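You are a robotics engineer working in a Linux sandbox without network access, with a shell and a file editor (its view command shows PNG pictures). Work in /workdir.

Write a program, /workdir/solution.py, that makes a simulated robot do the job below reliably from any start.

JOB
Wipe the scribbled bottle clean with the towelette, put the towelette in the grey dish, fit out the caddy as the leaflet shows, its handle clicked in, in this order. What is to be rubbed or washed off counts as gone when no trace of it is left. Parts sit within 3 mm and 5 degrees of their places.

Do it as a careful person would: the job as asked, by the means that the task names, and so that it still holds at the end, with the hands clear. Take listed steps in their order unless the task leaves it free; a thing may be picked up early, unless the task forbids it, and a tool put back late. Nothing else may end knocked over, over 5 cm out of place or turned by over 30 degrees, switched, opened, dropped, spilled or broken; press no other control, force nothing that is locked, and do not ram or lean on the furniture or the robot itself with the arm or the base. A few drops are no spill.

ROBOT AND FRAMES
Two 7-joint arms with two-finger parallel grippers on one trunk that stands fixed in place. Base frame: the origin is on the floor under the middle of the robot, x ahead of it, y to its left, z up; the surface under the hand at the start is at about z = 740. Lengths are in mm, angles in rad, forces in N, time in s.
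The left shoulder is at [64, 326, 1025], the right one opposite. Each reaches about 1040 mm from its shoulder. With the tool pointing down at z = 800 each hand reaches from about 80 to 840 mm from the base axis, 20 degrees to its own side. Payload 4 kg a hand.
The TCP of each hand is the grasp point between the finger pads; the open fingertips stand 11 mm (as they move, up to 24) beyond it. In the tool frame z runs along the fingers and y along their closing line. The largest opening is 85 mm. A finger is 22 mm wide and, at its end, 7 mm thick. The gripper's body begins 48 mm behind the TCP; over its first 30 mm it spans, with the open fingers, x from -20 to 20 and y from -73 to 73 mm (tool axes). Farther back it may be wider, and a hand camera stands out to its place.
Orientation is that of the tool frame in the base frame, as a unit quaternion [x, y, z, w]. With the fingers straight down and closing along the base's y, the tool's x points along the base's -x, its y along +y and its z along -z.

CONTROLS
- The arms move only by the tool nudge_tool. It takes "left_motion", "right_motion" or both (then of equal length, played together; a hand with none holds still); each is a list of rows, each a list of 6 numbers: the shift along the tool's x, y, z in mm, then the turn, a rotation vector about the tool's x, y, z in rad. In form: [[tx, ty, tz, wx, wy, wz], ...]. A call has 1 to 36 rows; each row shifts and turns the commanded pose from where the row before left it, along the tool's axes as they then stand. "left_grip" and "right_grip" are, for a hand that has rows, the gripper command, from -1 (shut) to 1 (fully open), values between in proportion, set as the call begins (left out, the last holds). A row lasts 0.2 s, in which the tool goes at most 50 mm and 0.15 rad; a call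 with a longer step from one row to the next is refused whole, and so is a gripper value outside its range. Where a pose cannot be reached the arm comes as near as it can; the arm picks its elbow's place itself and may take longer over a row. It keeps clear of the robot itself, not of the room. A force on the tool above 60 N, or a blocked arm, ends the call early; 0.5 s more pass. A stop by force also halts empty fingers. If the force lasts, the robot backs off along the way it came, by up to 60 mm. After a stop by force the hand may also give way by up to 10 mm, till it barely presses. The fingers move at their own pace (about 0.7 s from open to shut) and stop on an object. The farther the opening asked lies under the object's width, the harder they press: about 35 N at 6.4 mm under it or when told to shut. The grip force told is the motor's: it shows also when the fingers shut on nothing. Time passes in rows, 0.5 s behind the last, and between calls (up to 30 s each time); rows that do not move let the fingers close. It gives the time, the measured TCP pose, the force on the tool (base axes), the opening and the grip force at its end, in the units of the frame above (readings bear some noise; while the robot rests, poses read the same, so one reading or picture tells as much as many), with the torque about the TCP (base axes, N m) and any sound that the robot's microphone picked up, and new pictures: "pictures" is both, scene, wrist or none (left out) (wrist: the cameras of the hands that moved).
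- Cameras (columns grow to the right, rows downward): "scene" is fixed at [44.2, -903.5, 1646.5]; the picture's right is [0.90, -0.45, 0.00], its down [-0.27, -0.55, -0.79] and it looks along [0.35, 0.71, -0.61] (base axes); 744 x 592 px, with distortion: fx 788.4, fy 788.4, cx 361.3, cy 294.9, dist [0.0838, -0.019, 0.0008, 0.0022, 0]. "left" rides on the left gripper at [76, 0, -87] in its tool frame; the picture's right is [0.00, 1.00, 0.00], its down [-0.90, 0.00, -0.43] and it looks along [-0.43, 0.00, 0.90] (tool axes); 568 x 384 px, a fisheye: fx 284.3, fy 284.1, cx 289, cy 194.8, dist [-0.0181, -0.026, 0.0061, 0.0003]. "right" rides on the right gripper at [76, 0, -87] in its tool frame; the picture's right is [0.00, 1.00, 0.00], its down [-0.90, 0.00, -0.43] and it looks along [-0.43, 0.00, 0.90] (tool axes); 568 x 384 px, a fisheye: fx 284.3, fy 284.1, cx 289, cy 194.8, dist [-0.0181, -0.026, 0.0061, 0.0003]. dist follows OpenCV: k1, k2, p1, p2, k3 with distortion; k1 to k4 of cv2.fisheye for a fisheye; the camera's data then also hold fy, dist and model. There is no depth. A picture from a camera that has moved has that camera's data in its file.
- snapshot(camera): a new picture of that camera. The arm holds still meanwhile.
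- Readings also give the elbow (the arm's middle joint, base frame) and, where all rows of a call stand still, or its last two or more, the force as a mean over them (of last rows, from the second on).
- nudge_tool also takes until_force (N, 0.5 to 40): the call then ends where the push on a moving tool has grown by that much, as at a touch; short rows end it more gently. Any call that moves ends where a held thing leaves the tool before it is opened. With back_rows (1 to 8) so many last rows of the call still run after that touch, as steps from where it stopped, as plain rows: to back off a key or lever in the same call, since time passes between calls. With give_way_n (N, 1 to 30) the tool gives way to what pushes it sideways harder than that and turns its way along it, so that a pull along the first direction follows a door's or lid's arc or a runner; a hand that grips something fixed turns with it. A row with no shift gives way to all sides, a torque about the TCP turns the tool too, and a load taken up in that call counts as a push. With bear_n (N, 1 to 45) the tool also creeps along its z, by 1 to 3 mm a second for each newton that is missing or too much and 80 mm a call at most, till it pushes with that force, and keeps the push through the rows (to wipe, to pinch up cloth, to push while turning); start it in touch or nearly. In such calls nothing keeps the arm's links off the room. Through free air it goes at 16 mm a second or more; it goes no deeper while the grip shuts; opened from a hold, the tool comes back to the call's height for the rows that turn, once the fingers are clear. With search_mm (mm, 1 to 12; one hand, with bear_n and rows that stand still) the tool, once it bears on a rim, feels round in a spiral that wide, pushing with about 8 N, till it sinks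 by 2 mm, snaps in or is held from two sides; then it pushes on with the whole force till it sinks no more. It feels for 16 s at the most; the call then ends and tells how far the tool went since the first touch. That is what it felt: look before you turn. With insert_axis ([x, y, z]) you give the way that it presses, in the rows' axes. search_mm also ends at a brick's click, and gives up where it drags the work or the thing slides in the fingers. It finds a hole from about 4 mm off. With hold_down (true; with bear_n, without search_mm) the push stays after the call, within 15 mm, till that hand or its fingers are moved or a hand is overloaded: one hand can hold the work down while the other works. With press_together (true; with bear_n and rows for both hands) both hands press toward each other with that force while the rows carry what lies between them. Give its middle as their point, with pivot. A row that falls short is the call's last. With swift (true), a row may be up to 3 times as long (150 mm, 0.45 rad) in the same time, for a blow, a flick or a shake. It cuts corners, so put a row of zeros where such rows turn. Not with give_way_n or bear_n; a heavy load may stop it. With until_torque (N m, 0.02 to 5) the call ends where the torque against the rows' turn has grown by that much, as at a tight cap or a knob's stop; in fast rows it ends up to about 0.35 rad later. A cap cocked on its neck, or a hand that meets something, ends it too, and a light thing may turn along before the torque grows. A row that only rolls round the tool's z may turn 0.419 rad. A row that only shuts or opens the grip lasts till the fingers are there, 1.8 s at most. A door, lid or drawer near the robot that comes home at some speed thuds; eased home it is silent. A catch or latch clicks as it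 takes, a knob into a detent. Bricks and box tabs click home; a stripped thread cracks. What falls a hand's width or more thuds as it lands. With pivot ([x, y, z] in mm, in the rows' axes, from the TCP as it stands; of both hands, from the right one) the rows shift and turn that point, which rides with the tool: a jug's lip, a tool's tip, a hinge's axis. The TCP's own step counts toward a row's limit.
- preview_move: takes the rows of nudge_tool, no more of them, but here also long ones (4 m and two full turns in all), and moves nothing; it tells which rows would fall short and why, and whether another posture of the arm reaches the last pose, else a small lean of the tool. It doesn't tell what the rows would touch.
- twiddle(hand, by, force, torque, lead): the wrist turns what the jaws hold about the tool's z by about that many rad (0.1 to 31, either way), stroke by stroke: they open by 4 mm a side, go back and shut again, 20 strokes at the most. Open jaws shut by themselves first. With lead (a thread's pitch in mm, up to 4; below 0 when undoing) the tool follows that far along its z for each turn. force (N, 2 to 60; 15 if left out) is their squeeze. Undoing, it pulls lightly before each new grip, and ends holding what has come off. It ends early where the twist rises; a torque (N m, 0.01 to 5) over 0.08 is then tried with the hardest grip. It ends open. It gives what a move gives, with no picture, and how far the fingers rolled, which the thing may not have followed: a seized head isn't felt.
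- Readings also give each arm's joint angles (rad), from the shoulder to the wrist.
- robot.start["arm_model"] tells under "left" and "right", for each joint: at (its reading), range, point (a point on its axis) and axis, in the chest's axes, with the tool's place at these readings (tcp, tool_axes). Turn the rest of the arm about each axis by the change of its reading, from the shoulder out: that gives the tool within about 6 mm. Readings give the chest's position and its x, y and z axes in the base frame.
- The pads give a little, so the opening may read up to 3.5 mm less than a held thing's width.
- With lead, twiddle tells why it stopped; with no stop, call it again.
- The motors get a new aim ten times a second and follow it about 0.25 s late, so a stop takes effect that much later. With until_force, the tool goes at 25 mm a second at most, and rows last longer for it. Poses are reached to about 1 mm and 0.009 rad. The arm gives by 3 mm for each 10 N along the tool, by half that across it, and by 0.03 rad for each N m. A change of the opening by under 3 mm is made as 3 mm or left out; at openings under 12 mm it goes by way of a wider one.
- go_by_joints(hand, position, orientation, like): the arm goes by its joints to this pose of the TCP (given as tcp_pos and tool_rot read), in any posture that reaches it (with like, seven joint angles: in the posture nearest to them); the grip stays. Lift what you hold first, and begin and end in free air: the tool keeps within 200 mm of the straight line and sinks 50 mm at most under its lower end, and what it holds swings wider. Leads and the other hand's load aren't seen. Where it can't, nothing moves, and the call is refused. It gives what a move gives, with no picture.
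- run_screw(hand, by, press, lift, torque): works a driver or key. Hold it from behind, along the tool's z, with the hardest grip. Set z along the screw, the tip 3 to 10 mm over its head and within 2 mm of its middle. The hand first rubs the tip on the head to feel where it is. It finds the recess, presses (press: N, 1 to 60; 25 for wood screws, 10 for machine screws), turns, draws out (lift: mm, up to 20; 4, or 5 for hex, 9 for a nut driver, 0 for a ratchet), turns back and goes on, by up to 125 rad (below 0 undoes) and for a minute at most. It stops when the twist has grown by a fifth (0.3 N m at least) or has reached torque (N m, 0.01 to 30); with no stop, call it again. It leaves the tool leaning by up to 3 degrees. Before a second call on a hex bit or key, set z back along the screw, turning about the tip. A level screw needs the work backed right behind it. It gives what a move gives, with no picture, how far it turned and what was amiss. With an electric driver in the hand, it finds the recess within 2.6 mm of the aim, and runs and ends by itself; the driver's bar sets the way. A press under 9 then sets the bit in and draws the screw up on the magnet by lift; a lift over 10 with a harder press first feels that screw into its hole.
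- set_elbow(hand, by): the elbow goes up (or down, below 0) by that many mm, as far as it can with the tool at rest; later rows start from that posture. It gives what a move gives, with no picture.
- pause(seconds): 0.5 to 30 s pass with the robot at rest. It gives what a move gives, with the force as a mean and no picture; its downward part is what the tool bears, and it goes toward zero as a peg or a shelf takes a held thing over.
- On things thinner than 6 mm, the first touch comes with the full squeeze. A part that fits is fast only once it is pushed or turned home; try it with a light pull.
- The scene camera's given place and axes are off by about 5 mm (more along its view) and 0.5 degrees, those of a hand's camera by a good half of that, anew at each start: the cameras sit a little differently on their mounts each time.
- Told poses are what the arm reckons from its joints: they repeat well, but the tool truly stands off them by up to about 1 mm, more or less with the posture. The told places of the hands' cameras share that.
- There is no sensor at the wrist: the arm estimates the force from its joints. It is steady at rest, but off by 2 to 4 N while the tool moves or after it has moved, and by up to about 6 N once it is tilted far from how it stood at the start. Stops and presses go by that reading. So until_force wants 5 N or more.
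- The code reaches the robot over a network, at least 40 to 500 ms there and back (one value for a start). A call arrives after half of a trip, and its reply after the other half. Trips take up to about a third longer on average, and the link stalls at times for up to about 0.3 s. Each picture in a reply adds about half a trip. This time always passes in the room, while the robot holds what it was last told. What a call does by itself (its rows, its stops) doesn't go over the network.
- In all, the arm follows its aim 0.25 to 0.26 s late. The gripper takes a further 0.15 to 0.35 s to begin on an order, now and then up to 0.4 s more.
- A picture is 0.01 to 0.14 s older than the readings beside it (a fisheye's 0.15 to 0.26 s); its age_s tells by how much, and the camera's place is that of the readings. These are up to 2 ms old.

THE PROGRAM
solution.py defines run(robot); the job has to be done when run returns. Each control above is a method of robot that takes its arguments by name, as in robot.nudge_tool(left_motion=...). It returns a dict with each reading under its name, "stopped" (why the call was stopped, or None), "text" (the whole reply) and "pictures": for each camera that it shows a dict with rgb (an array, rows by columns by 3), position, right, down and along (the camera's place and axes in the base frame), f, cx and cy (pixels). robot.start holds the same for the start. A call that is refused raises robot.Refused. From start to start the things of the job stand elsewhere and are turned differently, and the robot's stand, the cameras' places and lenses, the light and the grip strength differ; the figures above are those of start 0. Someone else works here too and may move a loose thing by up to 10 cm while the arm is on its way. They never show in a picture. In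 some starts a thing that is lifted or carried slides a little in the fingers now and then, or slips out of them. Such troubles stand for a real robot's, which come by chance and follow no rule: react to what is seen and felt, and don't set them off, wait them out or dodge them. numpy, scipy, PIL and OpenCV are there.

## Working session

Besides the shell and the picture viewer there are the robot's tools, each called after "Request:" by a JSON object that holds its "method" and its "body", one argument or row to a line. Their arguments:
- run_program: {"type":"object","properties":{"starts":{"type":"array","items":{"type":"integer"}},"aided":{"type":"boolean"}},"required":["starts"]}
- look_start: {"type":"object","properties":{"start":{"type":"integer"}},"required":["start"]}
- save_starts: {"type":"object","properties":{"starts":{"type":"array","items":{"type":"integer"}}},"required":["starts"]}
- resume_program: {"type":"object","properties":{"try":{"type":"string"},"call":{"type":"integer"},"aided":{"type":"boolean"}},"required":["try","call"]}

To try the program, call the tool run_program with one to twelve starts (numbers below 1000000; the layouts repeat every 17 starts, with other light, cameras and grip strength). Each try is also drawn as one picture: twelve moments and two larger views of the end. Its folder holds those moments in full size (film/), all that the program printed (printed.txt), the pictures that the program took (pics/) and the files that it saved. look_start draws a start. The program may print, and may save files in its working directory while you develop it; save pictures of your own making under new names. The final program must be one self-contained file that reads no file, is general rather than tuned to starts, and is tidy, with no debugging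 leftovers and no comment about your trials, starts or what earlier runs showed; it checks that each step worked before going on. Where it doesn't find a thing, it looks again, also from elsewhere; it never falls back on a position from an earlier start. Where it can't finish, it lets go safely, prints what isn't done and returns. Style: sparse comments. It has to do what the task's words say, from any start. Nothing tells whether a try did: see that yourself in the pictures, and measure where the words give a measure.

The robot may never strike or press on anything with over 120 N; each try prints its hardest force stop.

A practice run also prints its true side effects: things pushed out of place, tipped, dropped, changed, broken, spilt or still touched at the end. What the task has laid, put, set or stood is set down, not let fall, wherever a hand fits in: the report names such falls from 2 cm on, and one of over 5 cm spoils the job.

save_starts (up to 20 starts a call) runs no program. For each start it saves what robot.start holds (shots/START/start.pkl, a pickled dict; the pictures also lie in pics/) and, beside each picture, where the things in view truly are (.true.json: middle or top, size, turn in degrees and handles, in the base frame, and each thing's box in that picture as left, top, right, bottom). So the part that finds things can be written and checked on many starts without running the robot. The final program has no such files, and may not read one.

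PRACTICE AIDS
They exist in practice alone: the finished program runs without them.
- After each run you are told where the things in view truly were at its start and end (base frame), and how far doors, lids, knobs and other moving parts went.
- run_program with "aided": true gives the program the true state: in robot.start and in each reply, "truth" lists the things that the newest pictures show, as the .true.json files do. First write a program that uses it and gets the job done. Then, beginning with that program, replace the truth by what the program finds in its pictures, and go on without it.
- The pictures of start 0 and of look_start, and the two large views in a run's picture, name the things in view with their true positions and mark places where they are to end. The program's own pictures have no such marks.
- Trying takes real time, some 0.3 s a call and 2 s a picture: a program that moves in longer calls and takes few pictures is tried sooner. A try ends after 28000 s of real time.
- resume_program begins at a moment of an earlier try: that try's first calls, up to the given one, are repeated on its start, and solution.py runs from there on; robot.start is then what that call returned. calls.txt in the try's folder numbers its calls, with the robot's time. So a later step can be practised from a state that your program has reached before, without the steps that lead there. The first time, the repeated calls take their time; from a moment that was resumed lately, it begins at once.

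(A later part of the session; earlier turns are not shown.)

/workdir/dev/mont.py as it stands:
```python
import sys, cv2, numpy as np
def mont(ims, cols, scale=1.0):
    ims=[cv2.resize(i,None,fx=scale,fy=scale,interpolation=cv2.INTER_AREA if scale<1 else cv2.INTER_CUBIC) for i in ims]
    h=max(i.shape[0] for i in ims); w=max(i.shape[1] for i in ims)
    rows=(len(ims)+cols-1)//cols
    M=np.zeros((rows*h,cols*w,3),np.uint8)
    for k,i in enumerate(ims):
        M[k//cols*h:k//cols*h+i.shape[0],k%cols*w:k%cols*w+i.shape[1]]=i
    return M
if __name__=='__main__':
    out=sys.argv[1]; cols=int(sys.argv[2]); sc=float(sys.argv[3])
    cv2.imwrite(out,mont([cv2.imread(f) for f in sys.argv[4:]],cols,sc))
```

```bash
cd /workdir/dev; cat src/50_plan.py; cat src/55_handling.py; cat src/80_main.py
```

```text
# ---------------------------------------------------------------- planning

NUDGE_LIFT, TABLE_LIFT, SLOT_LIFT, LOOSE_LIFT, CADDY_LIFT = 3.0, 14.0, 30.0, 50.0, 82.0
SLIDE = 30.0
RELAY_COST = 3.0


def run_in(tool, length, count=6):
    return np.array([tool @ shift(0, 0, -d) for d in np.linspace(0, length, count)])


class Berth:
    """A pose of a thing, and what it costs each hand (rows) to hold it there by each grasp (columns).

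    The costs go by reach at first; the room round a grasp is looked at only when that grasp is about to win.
    """

    def __init__(self, cell, thing, grasps, pose, lift, extra=0.0, leeway=0.0):
        self.cell, self.thing, self.grasps, self.pose, self.lift = cell, thing, grasps, pose, lift
        self.leeway = leeway
        self.tools = pose @ np.array([grasp.pose for grasp in grasps])
        backs = self.tools.copy()
        backs[:, :3, 3] -= self.tools[:, :3, 2] * [[grasp.run_in] for grasp in grasps]
        slack = np.array([np.min([hand.slack(T) for T in (self.tools, backs, raised(self.tools, lift))], 0)
                          for hand in cell.hands])
        lean = np.arccos(np.clip(-self.tools[:, 2, 2], -1, 1))
        own = np.array([grasp.cost for grasp in grasps])
        self.cost = np.where(slack > 0.02, 5 * np.maximum(0.25 - slack, 0) + 0.2 * lean + own / 2, np.inf) + extra
        self.cost[[hand.load not in (None, thing) for hand in cell.hands]] = np.inf
        self.checked = np.zeros(self.cost.shape, bool)

    def room(self, hand, grasp):
        tool = self.pose @ grasp.pose
        rise = np.array([raised(tool, dz) for dz in np.linspace(0, self.lift, 4)])
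        return min(hand.room(poses, opening, ignore=(self.thing,), apart=None).min()
                   for poses, opening in ((run_in(tool, grasp.run_in), grasp.opening), (rise, grasp.width)))

    def check(self, i, j):
        """Adds the cost of tight room; tells whether it was known already."""
        if self.checked[i, j]:
            return True
        room = self.room(self.cell.hands[i], self.grasps[j])
        self.cost[i, j] += 0.2 * max(7 - room, 0) if room > 0.4 - self.leeway else np.inf
        self.checked[i, j] = True
        return False

    def best(self, i, count):
        """The cheapest grasps of one hand."""
        while True:
            order = [j for j in np.argsort(self.cost[i])[:count] if np.isfinite(self.cost[i, j])]
            if all([self.check(i, j) for j in order]):
                return order


def link(source, targets, thorough=True):
    """The cheapest carry from a berth to one of the targets: (cost, hand's index, grasp's index, target)."""
    while True:
        totals = source.cost + np.array([target.cost for target in targets])
        k, i, j = np.unravel_index(totals.argmin(), totals.shape)
        if not thorough or not np.isfinite(totals[k, i, j]) or source.check(i, j) and targets[k].check(i, j):
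            return totals[k, i, j], i, j, targets[k]


def cheapest(options, price):
    """The option of least price, and that price. price(option, thorough) is a lower bound unless it is thorough."""
    bounds = [price(option, False) for option in options]
    best = np.inf, None
    for tried, k in enumerate(np.argsort(bounds)):
        if bounds[k] >= best[0] or tried > 12 and best[1] is not None:
            break
        best = min(best, (price(options[k], True), options[k]), key=lambda pair: pair[0])
    return best


class Planner(Cell):
    """Chooses hands, grasps and places to put things down between two grasps."""

    def lift_of(self, thing):
        if thing in self.waiting:
            return SLOT_LIFT
        if self.over_caddy(thing):
            return NUDGE_LIFT if self.nearly_placed(thing) else CADDY_LIFT
        return LOOSE_LIFT if thing.play is LOOSE else TABLE_LIFT

    def nearest_place(self, thing):
        local = inverse(self.caddy.pose) @ thing.pose
        return min(self.places[thing], key=lambda place: gap(place, local)[1])

    def misfit(self, thing):
        """How far a thing is from its place, in mm and rad."""
        local, place = inverse(self.caddy.pose) @ thing.pose, self.nearest_place(thing)
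        angle = tilt_of(local) if thing.round else gap(place, local)[1]
        return np.linalg.norm(carry(local, thing.middle) - carry(place, thing.middle)), angle

    def nearly_placed(self, thing):
        """Whether a toiletry stands in its own compartment."""
        return thing in self.bottles and tilt_of(thing.pose) < 0.1 and self.misfit(thing)[0] < 18

    def over_caddy(self, thing):
        return self.within_caddy(carry(thing.pose, thing.balls[:, :3])).any()

    def source(self, thing):
        """The berth that a thing is in; for a thing in hand, the grasp as measured is its last column."""
        hand = self.holder(thing)
        if hand is None:
            failures = np.array([grasp.failures for grasp in thing.grasps])
            return Berth(self, thing, thing.grasps, thing.pose, self.lift_of(thing), 1.2 * failures, thing.leeway)
        held = copy.copy(hand.hold)
        held.pose = hand.grasp
        source = Berth(self, thing, [*thing.grasps, held], thing.pose, 0.0, np.inf)
        source.cost[self.hands.index(hand), -1] = 0.0
        source.checked[:] = True
        return source

    def targets(self, source, goals, lift, role):
        extra = np.array([1.2 * grasp.failures if grasp.role == role else np.inf for grasp in source.grasps])
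        return [Berth(self, source.thing, source.grasps, pose, lift, extra + cost) for pose, cost in goals]

    def free_spots(self, thing, count=14):
        """Open places on the table, each with a cost, the best first."""
        spots = np.stack(np.meshgrid(np.arange(300, 760, 20), np.arange(-420, 421, 20), TABLE + 3), -1).reshape(-1, 3)
        room = np.minimum(self.distance(spots, np.zeros(len(spots)), (thing,), 0.0), self.inside_table(spots) - 30)
        cost = np.maximum(120 - room, 0) / 50 + np.linalg.norm(spots[:, :2] - (440, 0), axis=1) / 500
        cost[room < 45] = np.inf
        chosen = []
        while len(chosen) < count and np.isfinite(cost.min()):
            chosen.append((spots[cost.argmin(), :2], cost.min()))
            cost[np.linalg.norm(spots[:, :2] - chosen[-1][0], axis=1) < 75] = np.inf
        return chosen

    def relays(self, source, rests):
        """Berths on the open table."""
        thing, berths = source.thing, []
        for spot, cost in self.free_spots(thing):
            cost += np.linalg.norm(spot - thing.centre[:2]) / 700 + 0.3 * self.random.random()
            for pose in np.concatenate([self.resting([spot], rest, thing.middle, 8) for rest in rests]):
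                points = carry(pose, thing.balls[:, :3])
                free = self.distance(points, thing.balls[:, 3], (thing,), 0.0).min()
                if free > 15 and self.inside_table(points).min() > 30:
                    berths.append(Berth(self, thing, source.grasps, pose, TABLE_LIFT, cost / 2))
        return berths

    def plan(self, thing, goals, lift, role):
        """The next move toward one of the goals, each a pose and a cost.

        A move is (kind, hand, grasp, pose of the thing, the other hand's grasp).
        """
        source = self.source(thing)
        goals = self.targets(source, goals, lift, role)
        upright_rest = thing in self.bottles

        def move(kind, carried):
            _, i, j, berth = carried
            return kind, self.hands[i], source.grasps[j], berth.pose, None

        direct = link(source, goals)
        if direct[0] < RELAY_COST:
            return move('goal', direct)
        if upright_rest:
            cost, relay = cheapest(self.relays(source, thing.rests[:1]), lambda berth, thorough:
                                   link(source, [berth], thorough)[0] + link(berth, goals, thorough)[0])
            if cost + 1 < direct[0]:
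                return move('rest', link(source, [relay]))
        if np.isfinite(direct[0]) and (upright_rest or direct[0] < 2 * RELAY_COST):
            return move('goal', direct)
        handed = None if upright_rest else self.hand_over(source, goals)
        if handed:
            return handed
        if np.isfinite(direct[0]):
            return move('goal', direct)
        for rests in (thing.rests[:1], thing.rests[1:]):
            aside = self.aside(source, rests)
            if aside:
                return move('rest', aside)
        handed = self.hand_over(source, self.relays(source, thing.rests)[::5]) if self.holder(thing) else None
        if handed:
            return handed
        self.stuck = thing
        raise NoWay(f'there is no way to move the {thing.name}')

    def aside(self, source, rests):
        """A carry to an open place where the thing is easy to take again."""
        def price(berth, thorough):
            choices = np.minimum(np.isfinite(berth.cost).mean(1), 0.4).sum()
            return link(source, [berth], thorough)[0] + 6 * (0.8 - choices)

        berth = cheapest(self.relays(source, rests), price)[1] if rests else None
        return berth and link(source, [berth])

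    def dragging(self, thing):
        """A hand, its tool with shut fingertips on a lying thing, and a shift to more room; or None."""
        points, radii = carry(thing.pose, thing.balls[:, :3]), thing.balls[:, 3]
        grip = carry(thing.pose, (0, 0, 130)) if thing is self.handle else thing.centre
        above = carry(inverse(thing.pose), grip + 200 * UP)
        top = grip + (200 - min(box_hits(above, -thing.pose[2:3, :3], thing.boxes)[0], 200)) * UP
        if top[2] > TABLE + 65 or self.over_caddy(thing) and self.within_caddy(grip):
            return None
        options = []
        for way in map(heading, np.arange(24) * math.pi / 12):
            free = np.array([self.distance(points + s * way, radii, (thing,), 0.0) for s in range(0, 241, 10)])
            for k in range(3, len(free)):
                if free[:k + 1].min() > min(free[0].min(), 0) - 3 and self.inside_table(points + 10 * k * way).min() > 30:
                    room = np.minimum(free[k], 45).mean() + min(free[k].min(), 30) / 2
                    away = np.linalg.norm(top[:2] + 10 * k * way[:2] - (480, 0))
                    options.append((0.4 * k + 0.03 * away - room + 4 * self.random.random(), 10 * k * way))
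        for _, pull in sorted(options, key=lambda option: option[0])[:40]:
            for hand in self.hands:
                lean = np.cross(heading(hand.bearing(top)), UP)
                for tool in [hanging(top, k * math.pi / 4, s * lean) for s in (0, 0.25, 0.5) for k in range(8)]:
                    tool = tool @ shift(0, 0, -tip_reach(0))
                    poses = np.array([shift(t * pull + dz * UP) @ tool for t in (0, 0.5, 1) for dz in (3, 50)])
                    if hand.load is None and hand.slack(poses).min() > 0.03:
                        if hand.room(poses, 0.0, ignore=(thing,), apart=None).min() > 2:
                            return hand, tool, pull
        return None

    def hand_over(self, source, goals):
        """A move that passes the thing from one hand to the other, in the air."""
        options = []
        for i in (0, 1):
            takes = {k: goal.cost[1 - i, k] for goal in goals for k in goal.best(1 - i, 8)}
            options += [(source.cost[i, j] + cost, i, j, k) for j in source.best(i, 14) for k, cost in takes.items()]
        tries = 0
        for _, i, j, k in sorted(options):
            given, taken = source.grasps[j], source.grasps[k]
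            if tries < 25 and self.fingers_apart(given, taken) > 3:
                tries += 1
                pose = self.meeting(source.thing, self.hands[i], given, taken)
                if pose is not None:
                    return 'pass', self.hands[i], given, pose, taken
        return None

    @staticmethod
    def fingers_apart(given, taken):
        """The least gap between two grippers while one comes in and the other goes."""
        def balls(grasp, opening, length):
            shape = hand_balls(opening)
            poses = run_in(grasp.pose, length, 4 if length else 1)
            return carry(poses, shape[:, :3]).reshape(-1, 3), np.tile(shape[:, 3], len(poses))

        return min(ball_gaps(balls(a, a.width, 0), balls(b, b.opening, b.run_in)).min()
                   for a, b in ((given, taken), (taken, given)))

    def meeting(self, thing, giver, given, taken, count=4000):
        """A low pose in the air at which both hands reach the thing, or None."""
        taker, draw = giver.other, self.random
        between_tools = unit(given.pose[:3, 2] + taken.pose[:3, 2])
        level = Rotation.align_vectors([-UP], [between_tools])[0]
        turns = (Rotation.from_rotvec(draw.normal(size=(count, 3)) * (0.3, 0.3, 0))
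                 * Rotation.from_rotvec(draw.uniform(-math.pi, math.pi, (count, 1)) * UP) * level)
        points = draw.uniform((350, -200, TABLE + 60), (620, 200, TABLE + 280), (count, 3))
        poses = stacked(turns, points - turns.apply(thing.middle))
        slack = np.min([hand.slack(poses @ grasp.pose @ shift(0, 0, -back))
                        for hand, grasp in ((giver, given), (taker, taken)) for back in (0, grasp.run_in)], 0)
        cost = 6 * np.maximum(0.3 - slack, 0) + (points[:, 2] - TABLE) / 150 + np.abs(points[:, 0] - 480) / 300
        for pose in [poses[k] for k in np.argsort(cost) if slack[k] > 0.06][:80]:
            ways = [(hand, run_in(pose @ grasp.pose, grasp.run_in, 3), grasp.opening)
                    for hand, grasp in ((giver, given), (taker, taken))]
            if giver.room(ways[0][1][:1], given.width, thing, given.pose, apart=None)[0] < 25:
                continue
            if min(hand.room(*way, ignore=(thing,), apart=None).min() for hand, *way in ways) < 18:
                continue
            first, second = (hand.swept(*way) for hand, *way in ways)
            arm = first[1] > 35
            if ball_gaps((first[0][arm], first[1][arm]), second).min() > 25:
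                return pose
        return None


# ---------------------------------------------------------------- taking and putting

class Handler(Planner):
    """Takes things and sets them down, and gets the hands out of trouble."""

    def observe(self, hand):
        view = self.look(hand)
        for thing in self.things:
            if thing.doubted:
                raise Trouble(f'the {thing.name} is not where it was')
        return view

    def take(self, hand, thing, grasp):
        """Closes the fingers on a thing, which may be in the other hand, and lifts it if it is not."""
        giver, lift = self.holder(thing), self.lift_of(thing)
        back = shift(0, 0, -grasp.run_in)
        grasp.failures += 0.5
        for _ in range(3):
            hand.travel(thing.pose @ grasp.pose @ back, grasp.opening)
            self.observe(hand)
            if giver:
                self.check_grasp(giver)
            else:
                self.track(thing, 4)
            tool = thing.pose @ grasp.pose
            if gap(tool @ back, hand.aim)[0] < 5:
                break
        grasp.failures += 0.5
        way = run_in(tool, grasp.run_in)
        room = hand.room(way, grasp.opening, ignore=(thing,), apart=0.0 if giver else None).min()
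        if room < -0.8 - thing.leeway or hand.slack(way).min() < 0:
            raise Trouble(f'the fingers do not get round the {thing.name}')
        if giver is None:
            hand.claim(way, grasp.opening, (thing,))
        hand.move(tool @ back)
        hand.settle(tool @ back, 1.0, 0.01, 2)
        blocked = hand.line(tool, speed=0.4, until_force=8) and gap(hand.at, tool)[0] > 5
        if not blocked:
            (self.close_gently if thing.soft else self.close_on)(hand, grasp)
        if blocked or abs(hand.opening - grasp.width + 1) > min(9 if thing.soft else 5.5, 0.4 * grasp.width):
            hand.grip(grasp.opening)
            hand.line(hand.aim @ back, speed=0.5)
            if giver is None:
                self.doubt(thing, self.count)
            raise Trouble(f'the {thing.name} was not met as expected')
        grasp.failures -= 1
        hand.load, hand.hold, hand.grasp = thing, grasp, grasp.pose
        hand.wary, thing.leeway = thing is self.tube, 0.0
        for group in (self.waiting, self.fitted):
            if thing in group:
                group.remove(thing)
        if giver:
            self.release(giver)
        thing.moved(hand.at @ inverse(hand.grasp), self.count, IN_HAND)
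        if giver is None:
            hand.move(raised(hand.aim, lift), speed=0.4)
            thing.pose = hand.at @ inverse(hand.grasp)
        hand.insist()

    @staticmethod
    def close_on(hand, grasp):
        """Fingers that reach for something flat slide along the table as they close."""
        tips = hand_balls(grasp.width)
        low = (carry(hand.aim, tips[:, :3])[:, 2] - tips[:, 3]).min() - TABLE
        if low < 2.5 and hand.aim[2, 2] < -0.8:
            hand.send([hand.aim] * 5, bear_n=5)
            hand.send([hand.aim] * 7, 0.0, bear_n=5)
        else:
            hand.grip(0.0)
        if hand.reading('finger_force') < 15:
            hand.send([hand.aim] * 3)
        hand.pinch = 0.45 * hand.opening

    @staticmethod
    def close_gently(hand, grasp):
        """Closes step by step, only until the grip holds."""
        for width in 1.15 * grasp.width - np.arange(9, 22, 3.2):
            hand.grip(width)
            forces = [hand.reading('finger_force')]
            hand.send([hand.aim] * 3)
            hand.pinch = max(width, 0) + 1.2
            if min(*forces, hand.reading('finger_force')) > 11:
                break

    @staticmethod
    def release(hand):
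        if hand.other.load is not hand.load:
            hand.claim(run_in(hand.aim, hand.hold.run_in), hand.hold.opening, (hand.load,))
        hand.load, hand.busy = None, False
        hand.grip(hand.hold.opening)
        if hand.opening < hand.hold.opening - 4:
            hand.send([hand.aim] * 3)
        hand.move(hand.aim @ shift(0, 0, -hand.hold.run_in), speed=0.6)

    def hover(self, hand, place, height, base=None):
        """Brings the load over a place, which may be given in the frame of a base, and returns that place."""
        thing = hand.load
        hand.hold.failures += 1
        pose = place if base is None else base.pose @ place
        for _ in range(3):
            hand.travel(raised(pose, height) @ hand.grasp)
            hand.insist()
            self.observe(hand)
            if base:
                self.track(base, 1)
                pose = base.pose @ place
            self.check_grasp(hand, hand.wary)
            hand.wary = False
            distance, angle = gap(raised(pose, height), thing.pose)
            if distance < 5 and angle < 0.05:
                break
        tools = np.array([raised(pose, dz) @ hand.grasp for dz in (0, height / 2, height)])
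        if hand.slack(tools).min() < 0 or hand.room(tools, hand.opening, apart=None).min() < -1:
            raise Trouble(f'the {thing.name} sits badly in the fingers')
        hand.hold.failures -= 1
        hand.claim(tools, hand.hold.opening, (thing,))
        hand.move(tools[-1], speed=0.5)
        return pose

    @staticmethod
    def lower(hand, pose, past, force=6):
        """Lowers the load till it touches, at most so far past a pose. Returns how high over it it then is."""
        hand.line(raised(pose, -past) @ hand.grasp, speed=0.3, until_force=force)
        hand.insist()
        return (hand.at @ inverse(hand.grasp))[2, 3] - pose[2, 3]

    def set_down(self, hand, pose):
        thing = hand.load
        self.hover(hand, pose, TABLE_LIFT + SLIDE)
        if self.lower(hand, pose, 15) > 12:
            hand.wary = True
            hand.move(raised(hand.aim, 20), speed=0.5)
            raise Trouble(f'something is in the way of the {thing.name}')
        thing.moved(pose, self.count, STANDING)
        self.release(hand)
        self.observe(hand)
        self.track(thing)

    def pass_on(self, giver, pose, taken):
        thing = giver.load
        giver.travel(pose @ giver.grasp)
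        giver.insist()
        giver.busy = True
        self.observe(giver)
        self.check_grasp(giver)
        if gap(thing.pose, pose)[1] > 0.1 and giver.slack((pose @ giver.grasp)[None])[0] > 0:
            giver.travel(pose @ giver.grasp)
            self.observe(giver)
        self.take(giver.other, thing, taken)

    def advance(self, thing, move):
        """Makes a planned move. Returns the hand if it now holds the thing fit for the goal."""
        kind, hand, grasp, pose, taken = move
        if hand.load is None:
            self.take(hand, thing, grasp)
        if kind == 'rest':
            self.set_down(hand, pose)
        elif kind == 'pass':
            self.pass_on(hand, pose, taken)
        return hand if kind == 'goal' else None

    def forget_load(self, hand):
        """The load has left the fingers and lies somewhere under them."""
        if hand.load is self.bundle:
            thing, self.towelette.pose = self.towelette, shift(*hand.at[:2, 3], TABLE)
        else:
            thing, hand.load.pose = hand.load, hand.at @ inverse(hand.grasp)
        hand.load = None
        self.doubt(thing, self.count)

    def withdraw(self, hand):
        """Gets a hand out from between things."""
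        doubted = [thing for thing in self.things if thing.doubted]
        low = hand.at[2, 3] < TABLE + 200
        if not low or hand.room(hand.at[None], hand.opening, hand.load, hand.grasp, doubted)[0] > 12 and hand.load:
            return
        ways = [raised(hand.aim, 45)] if hand.load else [hand.aim @ shift(0, 0, -70), raised(hand.aim, 60)]
        for goal in ways:
            if hand.slack(goal[None])[0] > 0 and hand.room(goal[None], hand.opening, ignore=doubted, apart=0.0)[0] > 0:
                hand.line(goal, speed=0.5)
                return

    def recover(self):
        for hand in self.hands:
            hand.busy = False
            if hand.load is not None and not hand.holding():
                self.forget_load(hand)
        for hand in self.hands:
            self.withdraw(hand)
            hand.mind_wrist()
            hand.mind_elbow()
            if hand.load is not None and (hand.astray or hand.load is self.stuck):
                self.stuck = None
                self.unload(hand)
        thing, self.stuck = self.stuck, None
        if thing is not None:
            self.dislodge(thing)

    def dislodge(self, thing):
        """Drags a thing that the fingers cannot get round into the open; failing that, they may brush past."""
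        thing.leeway = min(thing.leeway + 1.5, 6.0)
        drag = self.dragging(thing)
        if drag:
            hand, tool, pull = drag
            hand.travel(raised(tool, 50), 0.0)
            hand.claim(np.array([tool, shift(pull) @ tool]), 0.0, (thing,))
            if hand.line(raised(tool, -8), speed=0.3, until_force=6):
                hand.send([hand.aim] * 3, bear_n=8)
                hand.line(shift(pull) @ hand.aim, speed=0.15, bear_n=8)
                thing.pose = shift((hand.at - tool)[:3, 3] * (1, 1, 0)) @ thing.pose
            hand.line(raised(hand.aim, 70), speed=0.5)
        self.doubt(thing, self.count)

    def unload(self, hand):
        """Lowers whatever is in the fingers onto an open place till it touches, and lets go."""
        thing = hand.load
        drop = (carry(hand.aim @ inverse(hand.grasp), thing.balls[:, :3])[:, 2] - thing.balls[:, 3]).min() - TABLE
        middle = carry(hand.aim @ inverse(hand.grasp), thing.middle)
        for spot, _ in self.free_spots(thing):
            goal = shift(*spot - middle[:2], 60 - drop) @ hand.aim
            if hand.slack(np.array([goal, raised(goal, -70)])).min() > 0:
                try:
                    hand.travel(goal)
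                except NoWay:
                    continue
                break
        hand.line(raised(hand.aim, TABLE + 12 - hand.aim[2, 3]), speed=0.4, until_force=6)
        self.forget_load(hand)
        hand.astray = False
        self.release(hand)


# ---------------------------------------------------------------- the job

class Job(Fitter):
    def persist(self, step, moves):
        """Repeats a step until it tells that it is done, and puts right what goes wrong on the way."""
        troubles = 0
        for _ in range(moves):
            try:
                if troubles:
                    self.recover()
                self.clear_doubts()
                if step():
                    return
                troubles = 0
            except Trouble as trouble:
                print(f'Trying again: {trouble}')
                troubles += 1
                if troubles > 9:
                    break
        raise GiveUp('it did not work after many tries')

    def look_round(self):
        self.survey()
        self.lay_out()
        return True

    def put_bottle_down(self):
        """Stands the wiped bottle up where it can be taken for the caddy later."""
        thing = self.scribbled
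        if self.holder(thing):
            self.stand_up(thing)
        return not self.holder(thing)

    def let_go(self):
        """Puts down whatever is held, and takes the hands away."""
        self.recover()
        for hand in self.hands:
            if hand.load is self.bundle:
                self.lay_towelette_aside()
            elif hand.load is not None:
                self.unload(hand)
        for hand in self.hands:
            if not hand.parked:
                hand.park()
        return True

    def work(self):
        steps = [('finding the things', self.look_round, 3),
                 ('wiping the bottle', self.wipe, 40),
                 ('putting the bottle down', self.put_bottle_down, 8),
                 ('putting the towelette in the dish', self.put_towelette_away, 14),
                 ('fitting out the caddy', self.fit_out, 90)]
        for thing in self.order:
            thing.grasps = grasps_of(thing)
        try:
            while steps:
                self.persist(*steps[0][1:])
                steps.pop(0)
        except GiveUp as reason:
            print(f'Not done: {"; ".join(step[0] for step in steps)} ({reason}).')
        else:
            print('The job is done.')
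        for _ in range(3):
            try:
                return self.let_go()
            except Trouble as trouble:
                print(f'The hands are not clear yet: {trouble}')


def run(robot):
    Job(robot).work()
```

```bash
cd /workdir/dev; cat src/70_fitting.py; cat lab.py; cat hook.py; cat rep.py
```

```text
# ---------------------------------------------------------------- fitting out the caddy

HANDLE_LIFT = LUG_TOP - HANDLE_SEAT + 9


class Fitter(Wiper):
    """Fits out the caddy in the leaflet's order: dividers, back row, front row, handle."""

    def __init__(self, robot):
        super().__init__(robot)
        self.order = [*self.dividers, *self.bottles, self.handle]
        self.tries = dict.fromkeys(self.order, 0)
        self.reviewed = self.clicked = False

    def lay_out(self):
        """The places in the caddy's frame, with the front row toward the robot."""
        front = np.eye(4) if self.caddy.pose[:2, 1] @ self.caddy.pose[:2, 3] > 0 else FLIP
        places = [shift(0, 0, CADDY_FLOOR), *(upright(x, 0, CADDY_FLOOR, math.pi / 2) for x in (38, -38)),
                  *(shift(x, y, CADDY_FLOOR) for y in (35.2, -35.2) for x in (-76.3, 0, 76.3)),
                  shift(0, 0, HANDLE_SEAT)]
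        for thing, place in zip(self.order, places):
            turns = 1 if thing is self.oil else 16 if thing.round else 2
            self.places[thing] = [front @ place @ turn(0, 0, 2 * math.pi * k / turns) for k in range(turns)]

    def sits_well(self, thing, share=1.0):
        """The limits widen toward those of the job with every try."""
        distance, angle = self.misfit(thing)
        share *= 1 + 0.06 * np.clip(self.tries[thing] - 1, 0, 6)
        return distance < 2.0 * share and angle < 0.055 * share

    def read_label(self, thing):
        """Turns the model of the hair oil so that its label is where the pictures show it."""
        angles = np.radians(np.arange(0, 360, 2))
        normals = np.c_[np.sin(angles), -np.cos(angles), 0 * angles]
        band = 19 * normals + np.arange(42, 70, 2)[:, None, None] * UP
        label = np.where(np.abs(wrap(angles[:, None] - angles)) < math.radians(55), 1, -1)

        def turned(views):
            votes = np.zeros(len(angles))
            for sight in self.sights(thing, views):
                square = sight.skin(thing.pose, band, normals)[1]
                chances = View.match[sight.view.code(*sight.view.project(carry(thing.pose, band))[:2])]
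                votes += (np.maximum(square - 0.15, 0) * (chances[..., CREAM] - chances[..., GREEN])).sum(0)
            angle = wrap(angles[ndimage.gaussian_filter1d(label @ votes, 1.5, mode='wrap').argmax()])
            thing.pose = thing.pose @ turn(0, 0, angle)
            return abs(angle)

        turned(self.views_of(thing))
        views = []
        for _ in range(3):
            points = carry(thing.pose, [(0, -21, 45), (-17, -13, 55), (17, -13, 55), (0, -21, 70)])
            views.append(self.peek(points, 190, (0.5, 0.75, 1.0), yaw_of(thing.pose) - math.pi / 2))
            self.track(thing)
            if turned(views) < 0.6:
                break
        pose = self.adjust([(self.sights(thing, views[-1:]), thing.pose, thing.pivot, STANDING)], (4, 3, 2, 2))[0]
        thing.pose, thing.front_known = thing.pose @ turn(0, 0, yaw_of(inverse(thing.pose) @ pose)), True

    def next_thing(self):
        """What is in a hand or astray in the caddy comes first."""
        open_ = [thing for thing in self.order if thing not in self.fitted]
        urgent = [thing for thing in open_ if self.holder(thing)]
        urgent += [thing for thing in open_[::-1] if thing not in self.waiting and self.over_caddy(thing)]
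        return (urgent + open_ + [None])[0]

    def fit_out(self):
        """One move toward the finished caddy; tells whether it is finished."""
        thing = self.next_thing()
        if thing is None:
            return self.clicked or self.press_handle()
        held = self.holder(thing)
        if self.tries[thing] > 11:
            raise GiveUp(f'the {thing.name} does not get into its place')
        close = self.nearly_placed(thing) or self.over_caddy(thing) and self.sits_well(thing, 3)
        if close and not held and (thing.front_known or thing is not self.oil) and self.inspect(thing):
            return False
        if thing is self.oil and not thing.front_known:
            if held or tilt_of(thing.pose) > 0.1 or self.over_caddy(thing):
                self.stand_up(thing)
            else:
                self.read_label(thing)
        elif thing is self.handle and not held and not self.reviewed:
            self.review()
        else:
            places = [self.nearest_place(thing)] if self.nearly_placed(thing) else self.places[thing]
            goals = [(self.caddy.pose @ place, 0.0) for place in places]
            move = self.plan(thing, goals, self.hovering(thing), SEAT)
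            place = inverse(self.caddy.pose) @ move[3]
            hand = self.advance(thing, move)
            if hand:
                (self.seat_handle if thing is self.handle else self.seat)(hand, place)
        return False

    def hovering(self, thing):
        """How high over its place a thing is brought."""
        if thing is self.handle:
            return HANDLE_LIFT + 6
        if self.nearly_placed(thing):
            return NUDGE_LIFT
        return CADDY_LIFT + (SLIDE if thing in self.bottles else SLIDE / 3)

    def inspect(self, thing):
        """Measures a thing in the caddy from two new sides, and counts it as fitted if it sits well."""
        views = []
        for _ in range(2):
            top = carry(thing.pose, thing.middle * (1, 1, 1.8))
            views.append(self.peek(top, 210, (1.2, 0.95), unlike=views, ignore=(thing,)))
        self.track(self.caddy, 2, 2)
        self.track(thing, 2, 2)
        if self.sits_well(thing):
            self.fitted.append(thing)
        return thing in self.fitted

    def review(self):
        """Measures all the toiletries once more, and reopens those that no longer sit well."""
        views = []
        for _ in range(2):
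            views.append(self.peek(carry(self.caddy.pose, (0, 0, 100)), 230, (1.25, 1.1), unlike=views,
                                   ignore=(self.caddy, *self.fitted)))
        self.track(self.caddy, 2, 2)
        for thing in self.bottles:
            self.track(thing, 2, 2)
            if not self.sits_well(thing, 1.1):
                self.fitted.remove(thing)
        self.reviewed = True

    def seat(self, hand, place):
        """Lowers a divider into its channels or a toiletry into its compartment."""
        thing, height = hand.load, self.hovering(hand.load)
        self.tries[thing] += 1
        self.reviewed = False
        if height == NUDGE_LIFT:
            pose = self.caddy.pose @ place
        else:
            pose, height = self.hover(hand, place, height, self.caddy), 73.0 if thing in self.dividers else 7.0
        if not hand.line(raised(pose, height) @ hand.grasp, speed=0.3, until_force=7):
            hand.settle(raised(pose, height) @ hand.grasp, 0.6, 0.005, 3)
        hand.insist()
        high = self.lower(hand, pose, 5 if thing in self.dividers else 18, 6)
        if thing in self.dividers and 1.2 < high < 55:
            hand.send([hand.aim] * (5 if high < 4 else 12), bear_n=12 if high < 4 else 18)
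            high = (hand.at @ inverse(hand.grasp))[2, 3] - pose[2, 3]
        if high > (14 if thing in self.dividers else 24):
            hand.hold.failures += 0.5
            hand.wary = True
            hand.move(raised(pose, CADDY_LIFT) @ hand.grasp, speed=0.4)
            raise Trouble(f'the {thing.name} did not go in')
        thing.moved(pose, self.count, IN_CADDY if thing in self.dividers else STANDING)
        self.release(hand)
        if thing in self.dividers and high < 1.8:
            self.fitted.append(thing)
        self.observe(hand)
        self.track(self.caddy, 1)

    def sight_pins(self, hand):
        """The other hand's camera measures how the handle's pins stand over the lugs."""
        caddy, views = self.caddy, []
        near = caddy.pose if (hand.other.rest[:3, 3] - caddy.centre) @ caddy.pose[:3, 0] > 0 else caddy.pose @ FLIP
        hand.busy = True
        self.observe(hand)
        for x, side in ((-124.5, None), (124.5, yaw_of(near) + 0.75), (124.5, yaw_of(near) - 0.75)):
            points = carry(near, [(x, 0, LUG_TOP + dz) for dz in (2, 15, 30)])
            with contextlib.suppress(NoWay):
                views.append(self.peek(points, 180, (0.55, 0.8, 1.05), side, views, (self.handle,)))
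        self.track(caddy, 1 + len(views), 1 + len(views))
        self.check_grasp(hand)
        hand.busy = False

    def seat_handle(self, hand, place):
        """Guides the pins into the lugs and presses them home."""
        handle, caddy = self.handle, self.caddy
        self.tries[handle] += 1
        pose = self.hover(hand, place, self.hovering(handle), caddy)
        hand.settle(raised(pose, HANDLE_LIFT) @ hand.grasp)
        self.sight_pins(hand)
        pose = caddy.pose @ place
        hand.line(raised(pose, HANDLE_LIFT - 4) @ hand.grasp, speed=0.3)
        hand.settle(raised(pose, HANDLE_LIFT - 4) @ hand.grasp, 0.45, 0.004, 6)
        high = self.lower(hand, pose, 4, 8)
        if 12 < high < 22:
            hand.send([hand.aim] * 3, bear_n=10, search_mm=4, insert_axis=(-hand.aim[2, :3]).tolist())
            hand.aim = hand.at
            high = (hand.at @ inverse(hand.grasp))[2, 3] - pose[2, 3]
        if high > 9:
            hand.hold.failures += 0.3
            hand.move(raised(pose, HANDLE_LIFT + 6) @ hand.grasp, speed=0.4)
            raise Trouble('the handle did not go in')
        self.sounds = []
        for force in (20, 30):
            if not self.heard_click():
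                hand.send([hand.aim] * 7, bear_n=force, insert_axis=(-hand.aim[2, :3]).tolist())
        self.clicked = self.heard_click()
        handle.moved(pose, self.count, IN_CADDY)
        self.fitted.append(handle)
        self.release(hand)

    def heard_click(self):
        return any(word in sound for sound in self.sounds for word in ('snap', 'click'))

    def press_handle(self):
        """Presses on the bar with shut fingertips until the handle clicks."""
        handle = self.handle
        self.fitted.remove(handle)
        if not self.inspect(handle):
            return False
        self.sounds = []
        for x in (0, 75, -75):
            top = carry(handle.pose, (x, 0, 138.5))
            options = [(hand, hanging(top, yaw_of(handle.pose) + yaw, lean * handle.pose[:3, 0])
                        @ shift(0, 0, -tip_reach(0)))
                       for lean in (0, 0.15, -0.15) for hand in self.hands for yaw in (math.pi / 2, -math.pi / 2)]
            hand, tool = max(options, key=lambda option: min(option[0].slack(raised(option[1], 30)[None])[0], 0.15))
            hand.travel(raised(tool, 30), 0.0)
            hand.line(raised(tool, -6), speed=0.3, until_force=6)
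            for force in (35, 45):
                if not self.heard_click():
                    hand.send([hand.aim] * 8, bear_n=force, insert_axis=(-hand.aim[2, :3]).tolist())
            hand.move(raised(tool, 45), speed=0.5)
            if self.heard_click():
                self.clicked = True
                return True
        raise GiveUp('the handle was not heard to click in')
"""offline helpers: from lab import *"""
import sys, os, glob, pickle, time, types, math
sys.path.insert(0,'/workdir/dev')
import numpy as np, cv2
from logs import load, rgb
from mont import mont
np.set_printoptions(suppress=True, precision=2, linewidth=200)
for _f in sorted(glob.glob('/workdir/dev/src/*.py')):
    exec(compile(open(_f).read(), _f, 'exec'), globals())
NAMES={'scribbled bottle':'conditioner bottle','hair oil bottle':'hair oil','bath foam bottle':'bath foam','hand cream tube':'hand cream','deodorant stick':'deodorant','talc shaker':'talc','carrying handle':'handle','toiletry caddy':'caddy','grey dish':'dish','divider stand':'stand'}
SURVEYS=sorted(os.path.basename(p) for p in glob.glob('/workdir/runs/011_*'))+['006_start6','007_start5','007_start7']
def true_poses(r):
    out={}; k=0
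    for t in r.get('truth',[]):
        if 'centre' not in t: continue
        n=NAMES.get(t['name'],t['name'])
        if n=='short divider': n=('second','first')[k]+' '+n; k+=1
        if n=='towelette': out[n]=shift(*t['centre']); continue
        if 'foot_top_z' not in t or t.get('tilt',0)>3 and n!='leaflet': continue
        out[n]=upright(*t['centre'][:2],t['foot_top_z'][0],math.radians(t['yaw']))
    return out
class Stub:
    def __init__(s,log):
        s.robot=types.SimpleNamespace(start=log[0][2]); s.reply=dict(log[0][2]); s.left,s.right=Hand(s,'left'),Hand(s,'right')
def views_of(run,pick=lambda note:note=='survey'):
    log=load(run); c=Stub(log); cams={}; out=[]; truth={}
    for i,(n,kw,r,note) in enumerate(log):
        c.reply.update(r); truth.update(true_poses(r))
        if not pick(note): continue
        for side,p in r['pictures'].items():
            if side=='scene': continue
            rgb(p); cams.setdefault(side,Camera(p))
            b=[h.balls() for h in (c.left,c.right)]
            v=View(cams[side],p,r[side+'_tcp_pos'],(np.vstack([b[0][0],b[1][0]]),np.r_[b[0][1],b[1][1]]),len(out))
            v.truth=dict(truth); v.side=side; v.note=note; v.call=i; out.append(v)
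    return out
def draw(v,things,scale=2,col=(0,255,255),im=None):
    if im is None: im=cv2.resize(np.clip(v.rgb()*1.2,0,255).astype(np.uint8)[...,::-1],None,fx=scale,fy=scale,interpolation=cv2.INTER_CUBIC)
    for t in things:
        if t.pose is None or not t.parts: continue
        P=Sight(v,t,[o for o in things if o is not t]).edges(t.pose)[0]; u,w,ok=v.project(P)
        for a,b in zip(u[ok],w[ok]): cv2.circle(im,(int(((a+.5)*scale-.5)*8),int(((b+.5)*scale-.5)*8)),6,col,-1,cv2.LINE_AA,3)
    return im
def err(t,T,pose=None):
    D=inverse(T)@(t.pose if pose is None else pose)
    return np.r_[(t.pose if pose is None else pose)[:2,3]-T[:2,3],math.degrees(wrap(yaw_of(D),2*math.pi if t.name in('hair oil','stand','leaflet') else math.pi))*(t.name not in('talc','towelette'))]
_G={}; _RUNS={}
def snaps(run):
    if run not in _RUNS: _RUNS[run]=(load(run),*pickle.load(open(glob.glob('/workdir/runs/*'+run)[0]+'/snaps.pkl','rb')))
    return _RUNS[run]
def restore(run,label='',call=0,nth=0,grasps=False,keep=16):
    """the Job as it was at the first snapshot at/after call whose label starts so"""
    log,sn,shots=snaps(run); n,lab,S=[s for s in sn if s[0]>=call and s[1].startswith(label)][nth]
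    for p in log[0][2]['pictures'].values():
        if p['file']: rgb(p)
    J=Job(types.SimpleNamespace(start=log[0][2])); by={t.name:t for t in (*J.things,J.bundle)}; by[None]=None
    for e in log[:n]: J.reply.update(e[2])
    for t in J.things:
        t.pose,t.since,pl,t.doubted,t.front_known=S['things'][t.name]; t.play=globals().get(pl,STANDING)
    for t in J.order:
        if grasps and t.name not in _G: _G[t.name]=grasps_of(t)
        t.grasps=_G[t.name] if grasps else [1]
    for h in J.hands:
        h.aim,l,h.grasp,hold,h.pinch,h.busy=S['hands'][h.side]; h.load=by[l]
        if hold: h.hold=Grasp.__new__(Grasp); h.hold.__dict__.update(hold)
    J.waiting=[by[k] for k in S['waiting']]; J.fitted=[by[k] for k in S['fitted']]; J.walls=S['walls']; J.table_sides=S['table']; J.places={by[k]:p for k,p in S['places'].items()}
    for k in S['views'][-keep:]:
        i,side,tcp,balls,gain=shots[k]; p=log[i][2]['pictures'][side]; rgb(p); J.count=k; J.cameras[side].gain=gain
        v=J.add_view(J.cameras[side],p,tcp,balls); v.call=i; v.side=side; v.truth=log[i][2].get('truth'); p.pop('rgb')
    for s,(c,g) in S['cams'].items(): J.cameras[s].correction=c
    for v in J.views:
        if J.table_sides is not None: v.over_table=J.inside_table(v.ground())>6
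    J.count=S['count']; J.snap=S; J.n=n; return J
def classes(v,scale=1):
    pal=np.array([(40,90,140),(230,230,230),(200,180,0),(140,0,120),(0,220,240),(20,40,80),(0,140,0),(170,220,240),(170,130,250),(200,60,0),(250,200,160),(0,0,0),(90,120,120)],np.float32)
    return cv2.resize((View.table[v.codes]@pal).astype(np.uint8),None,fx=scale,fy=scale,interpolation=cv2.INTER_NEAREST)

# ---- development logging
import pickle as _pickle, time as _time, traceback as _tb
_LIMIT = globals().get('_LIMIT', [750])
class _Logged:
    def __init__(s, robot):
        s._r = robot; s.Refused = robot.Refused; s.start = robot.start; s.log = []; s.note = ''; s.snaps = []; s.shots = {}
        s._add('start', {}, robot.start)
    def _add(s, name, kw, r):
        d = {k: v for k, v in r.items() if k not in ('pictures',)}
        d['pictures'] = {c: {k: v for k, v in p.items() if k != 'rgb'} for c, p in r.get('pictures', {}).items()}
        s.log.append((name, kw, d, s.note))
    def __getattr__(s, name):
        f = getattr(s._r, name)
        def g(**kw):
            if len(s.log) > _LIMIT[0]: raise SystemError('dev call limit')
            r = f(**kw); s._add(name, kw, r)
            if len(s.log) % 100 == 0: s.save()
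            return r
        return g
    def save(s):
        _pickle.dump(s.log, open('log.pkl', 'wb')); _pickle.dump((s.snaps, s.shots), open('snaps.pkl', 'wb'))
_run = run
def run(robot):
    r = _Logged(robot)
    np.set_printoptions(suppress=True, precision=2, linewidth=200)
    import sys, io
    out = sys.stdout; sys.stdout = open('out.txt', 'w', buffering=1); t0 = _time.time()
    try:
        _run(r)
    except Exception:
        _tb.print_exc(file=sys.stdout)
    finally:
        r.save(); sys.stdout.close(); sys.stdout = out
        print('real', round(_time.time() - t0), 'cpu', round(_time.process_time()), ''.join(open('out.txt').readlines()[-2:])[-300:])
"""rep.py RUNPREFIX : compact report"""
import sys,glob,re,pickle,math,numpy as np
from collections import Counter
SH={'scribbled bottle':'co','hair oil bottle':'oi','bath foam bottle':'fo','hand cream tube':'tu','deodorant stick':'de','talc shaker':'ta'}
for d in sorted(glob.glob(f'/workdir/runs/{sys.argv[1]}*'),key=lambda d:int(d.split('start')[-1])):
    L=open(d+'/out.txt').read().splitlines(); log=pickle.load(open(d+'/log.pkl','rb'))
    takes=Counter(re.search(r'take \w+ (.*) <',l)[1].split()[-1 if 'divider' not in l else 0][:4] for l in L if re.match(r' *\[\d+\] take (left|right)',l))
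    print('==',d.split('/')[-1],'calls',len(log),'takes',' '.join(f'{k}{v}' for k,v in takes.items()),'side',sum('side_view' in l for l in L),'rest',sum('set_down' in l for l in L),'pass',sum('pass_on' in l for l in L))
    n=0; ev=[]
    for l in L:
        m=re.match(r' *\[(\d+)\]',l); n=m[1] if m else n
        if re.match(r'Trying|Not done|The job|The hands|\w*Error',l):
            t=re.sub(r'Trying again: (the )?| in row.*hand\)|; the commanded.*','',l)[:100]
            if ev and ev[-1][1]==t: ev[-1][2]+=1
            else: ev.append([n,t,1])
    for n,t,k in ev: print('  ',n,t,f'x{k}' if k>1 else '')
    T={}
    for e in log:
        for t in e[2].get('truth',[]):
            if 'centre' in t: T[t['name']]=t
    if 'toiletry caddy' in T:
        c=T['toiletry caddy']; a=math.radians(c['yaw']); R=np.array([[math.cos(a),math.sin(a)],[-math.sin(a),math.cos(a)]]); s=''
        for k,v in SH.items():
            p=R@(np.array(T[k]['centre'][:2])-c['centre'][:2]); q=np.array([round(p[0]/76.3)*76.3,math.copysign(35.2,p[1])])
            s+=f" {v} {np.linalg.norm(p-q):.1f}/{(T[k]['yaw']-c['yaw']+90)%180-90:.0f}"
        print('   true misfit',s)
```

```bash
cd /workdir/dev; python3 rep.py 018; grep -n "hand cream\|Trying\|Not done" ../runs/018_start100/out.txt | cut -c1-190 | tail -60
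```

```text
== 018_start100 calls 263 takes bott2 long1 firs1 seco1 oil1 foam1 crea2 side 3 rest 10 pass 0
   224 left hand was stopped: stopped: the held thing left the tool 
   253 hand cream sits badly in the fingers 
   257 no free way for the left hand x8
   258 Not done: fitting out the caddy (it did not work after many tries). 
   true misfit  co 12.5/-7 oi 2.4/-1 fo 4.7/0 tu 4.4/71 de 142.8/4 ta 191.9/18
== 018_start101 calls 341 takes bott2 long1 firs1 seco1 oil1 foam2 crea1 deod1 talc1 hand1 side 3 rest 1 pass 0
   333 The job is done. 
   true misfit  co 0.2/0 oi 0.7/0 fo 1.3/0 tu 1.6/0 de 0.8/-2 ta 3.1/-52
== 018_start102 calls 126 takes bott2 side 1 rest 2 pass 0
   116 dish is out of reach x10
   118 Not done: putting the towelette in the dish; fitting out the caddy (it did not work after many tries 
   true misfit  co 55.3/85 oi 29.1/-34 fo 173.6/63 tu 37.4/31 de 203.9/-14 ta 163.6/-83
== 018_start103 calls 476 takes bott6 long2 firs1 seco1 oil1 foam3 crea1 deod2 talc2 hand1 side 7 rest 2 pass 0
   55 bath foam is not where it was 
   113 left hand was stopped: stopped: the held thing left the tool 
   267 bath foam is not where it was 
   469 The job is done. 
   true misfit  co 0.9/1 oi 0.4/-1 fo 0.9/0 tu 2.0/0 de 1.8/0 ta 1.2/-18
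== 018_start104 calls 329 takes bott2 long1 firs1 seco1 oil1 foam1 crea1 deod2 talc1 hand1 side 1 rest 1 pass 0
   322 The job is done. 
   true misfit  co 1.1/-1 oi 0.3/-1 fo 0.2/-1 tu 2.0/0 de 0.3/0 ta 1.1/-82
== 018_start105 calls 381 takes bott3 long1 firs1 seco1 oil1 foam1 crea1 deod2 talc1 hand1 side 3 rest 1 pass 0
   63 left hand was stopped: out of reach 
   76 no free way for the left hand 
   372 The job is done. 
   true misfit  co 1.5/-1 oi 1.4/0 fo 0.6/0 tu 1.6/-1 de 0.6/0 ta 2.2/-63
== 018_start106 calls 358 takes bott2 long1 firs2 seco1 oil1 foam1 crea1 deod1 talc3 hand1 side 1 rest 2 pass 0
   107 first short divider has slipped out of the left hand 
   274 left hand was stopped: stopped: the held thing left the tool 
   351 The job is done. 
   true misfit  co 1.2/1 oi 1.2/-3 fo 0.5/-1 tu 0.5/0 de 1.3/0 ta 2.1/-26
== 018_start107 calls 362 takes bott2 long1 firs1 seco1 oil1 foam1 crea1 deod1 talc3 hand1 side 1 rest 1 pass 0
   355 The job is done. 
   true misfit  co 0.7/-1 oi 0.8/2 fo 1.5/0 tu 1.3/1 de 0.3/-1 ta 1.6/37
== 018_start108 calls 95 takes bott1 side 0 rest 1 pass 0
   75 dish is out of reach x10
   84 Not done: putting the towelette in the dish; fitting out the caddy (it did not work after many tries 
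   true misfit  co 122.0/-38 oi 39.6/58 fo 53.7/54 tu 34.4/-7 de 48.2/-24 ta 190.9/-46
== 018_start109 calls 112 takes bott1 side 0 rest 0 pass 0
   42 left hand was stopped: out of reach 
   50 no free way for the left hand x9
   98 Not done: wiping the bottle; putting the bottle down; putting the towelette in the dish; fitting out 
   true misfit  co 105.5/78 oi 27.6/88 fo 112.4/68 tu 34.9/-77 de 137.9/7 ta 119.5/65
== 018_start110 calls 467 takes bott3 long1 firs1 seco1 oil2 foam3 crea4 deod1 talc1 hand1 side 7 rest 4 pass 0
   209 bath foam is not where it was 
   269 left hand was stopped: stopped: the held thing left the tool 
   297 hand cream sits badly in the fingers 
   298 right hand was stopped: stopped: the held thing left the tool 
   459 The job is done. 
   true misfit  co 0.6/1 oi 0.1/3 fo 0.3/4 tu 1.3/0 de 2.2/0 ta 1.4/-58
== 018_start111 calls 326 takes bott2 long1 firs1 seco1 oil1 foam1 crea2 deod1 talc1 hand1 side 1 rest 1 pass 0
   319 The job is done. 
   true misfit  co 1.3/0 oi 2.2/-1 fo 1.7/0 tu 0.4/0 de 0.9/-1 ta 1.2/-47
15:    hand cream [ 365. -167.  800.] y71 t0 ERR [-0.1 -0.4 -0. ] -0.2 t0
114:[215] plan hand cream -> (goal left <seat c0.0 w14> [525 159 744] None)
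115:[215] take left hand cream <seat c0.0 w14>
116: [217] track hand cream -> [365 -167 800] y72 t0 ERR [0.3 -0.1 0.2] 0.8 t0
119:Trying again: the left hand was stopped: stopped in row 32 (left hand): the held thing left the tool; the commanded pose is now the measured one
121: [226] doubt hand cream ->
122:[226] locate hand cream
124: [230] hunt hand cream -> [425 195 756] True
130:[234] plan hand cream -> (rest left <carry c2.0 w41> [520 -300 740] None)
131:[234] take left hand cream <carry c2.0 w41>
132: [236] track hand cream -> [452 248 757] y-26 t90 ERR [1.1 3.5 3.5] 0.7 t99
139:Trying again: the hand cream sits badly in the fingers
141:[257] plan hand cream -> (rest left <carry c2.0 w41> [500 260 740] None)
144:Trying again: no free way for the left hand
146:[258] plan hand cream -> (rest left <carry c2.0 w41> [500 260 740] None)
149:Trying again: no free way for the left hand
151:[258] plan hand cream -> (rest left <carry c2.0 w41> [500 260 740] None)
154:Trying again: no free way for the left hand
156:[258] plan hand cream -> (rest left <carry c2.0 w41> [500 260 740] None)
159:Trying again: no free way for the left hand
161:[258] plan hand cream -> (rest left <carry c2.0 w41> [500 260 740] None)
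164:Trying again: no free way for the left hand
166:[258] plan hand cream -> (rest left <carry c2.0 w41> [500 260 740] None)
169:Trying again: no free way for the left hand
171:[258] plan hand cream -> (rest left <carry c2.0 w41> [500 260 740] None)
174:Trying again: no free way for the left hand
176:[258] plan hand cream -> (rest left <carry c2.0 w41> [500 260 740] None)
179:Trying again: no free way for the left hand
180:Not done: fitting out the caddy (it did not work after many tries).
184:  [260] doubt hand cream ->
```

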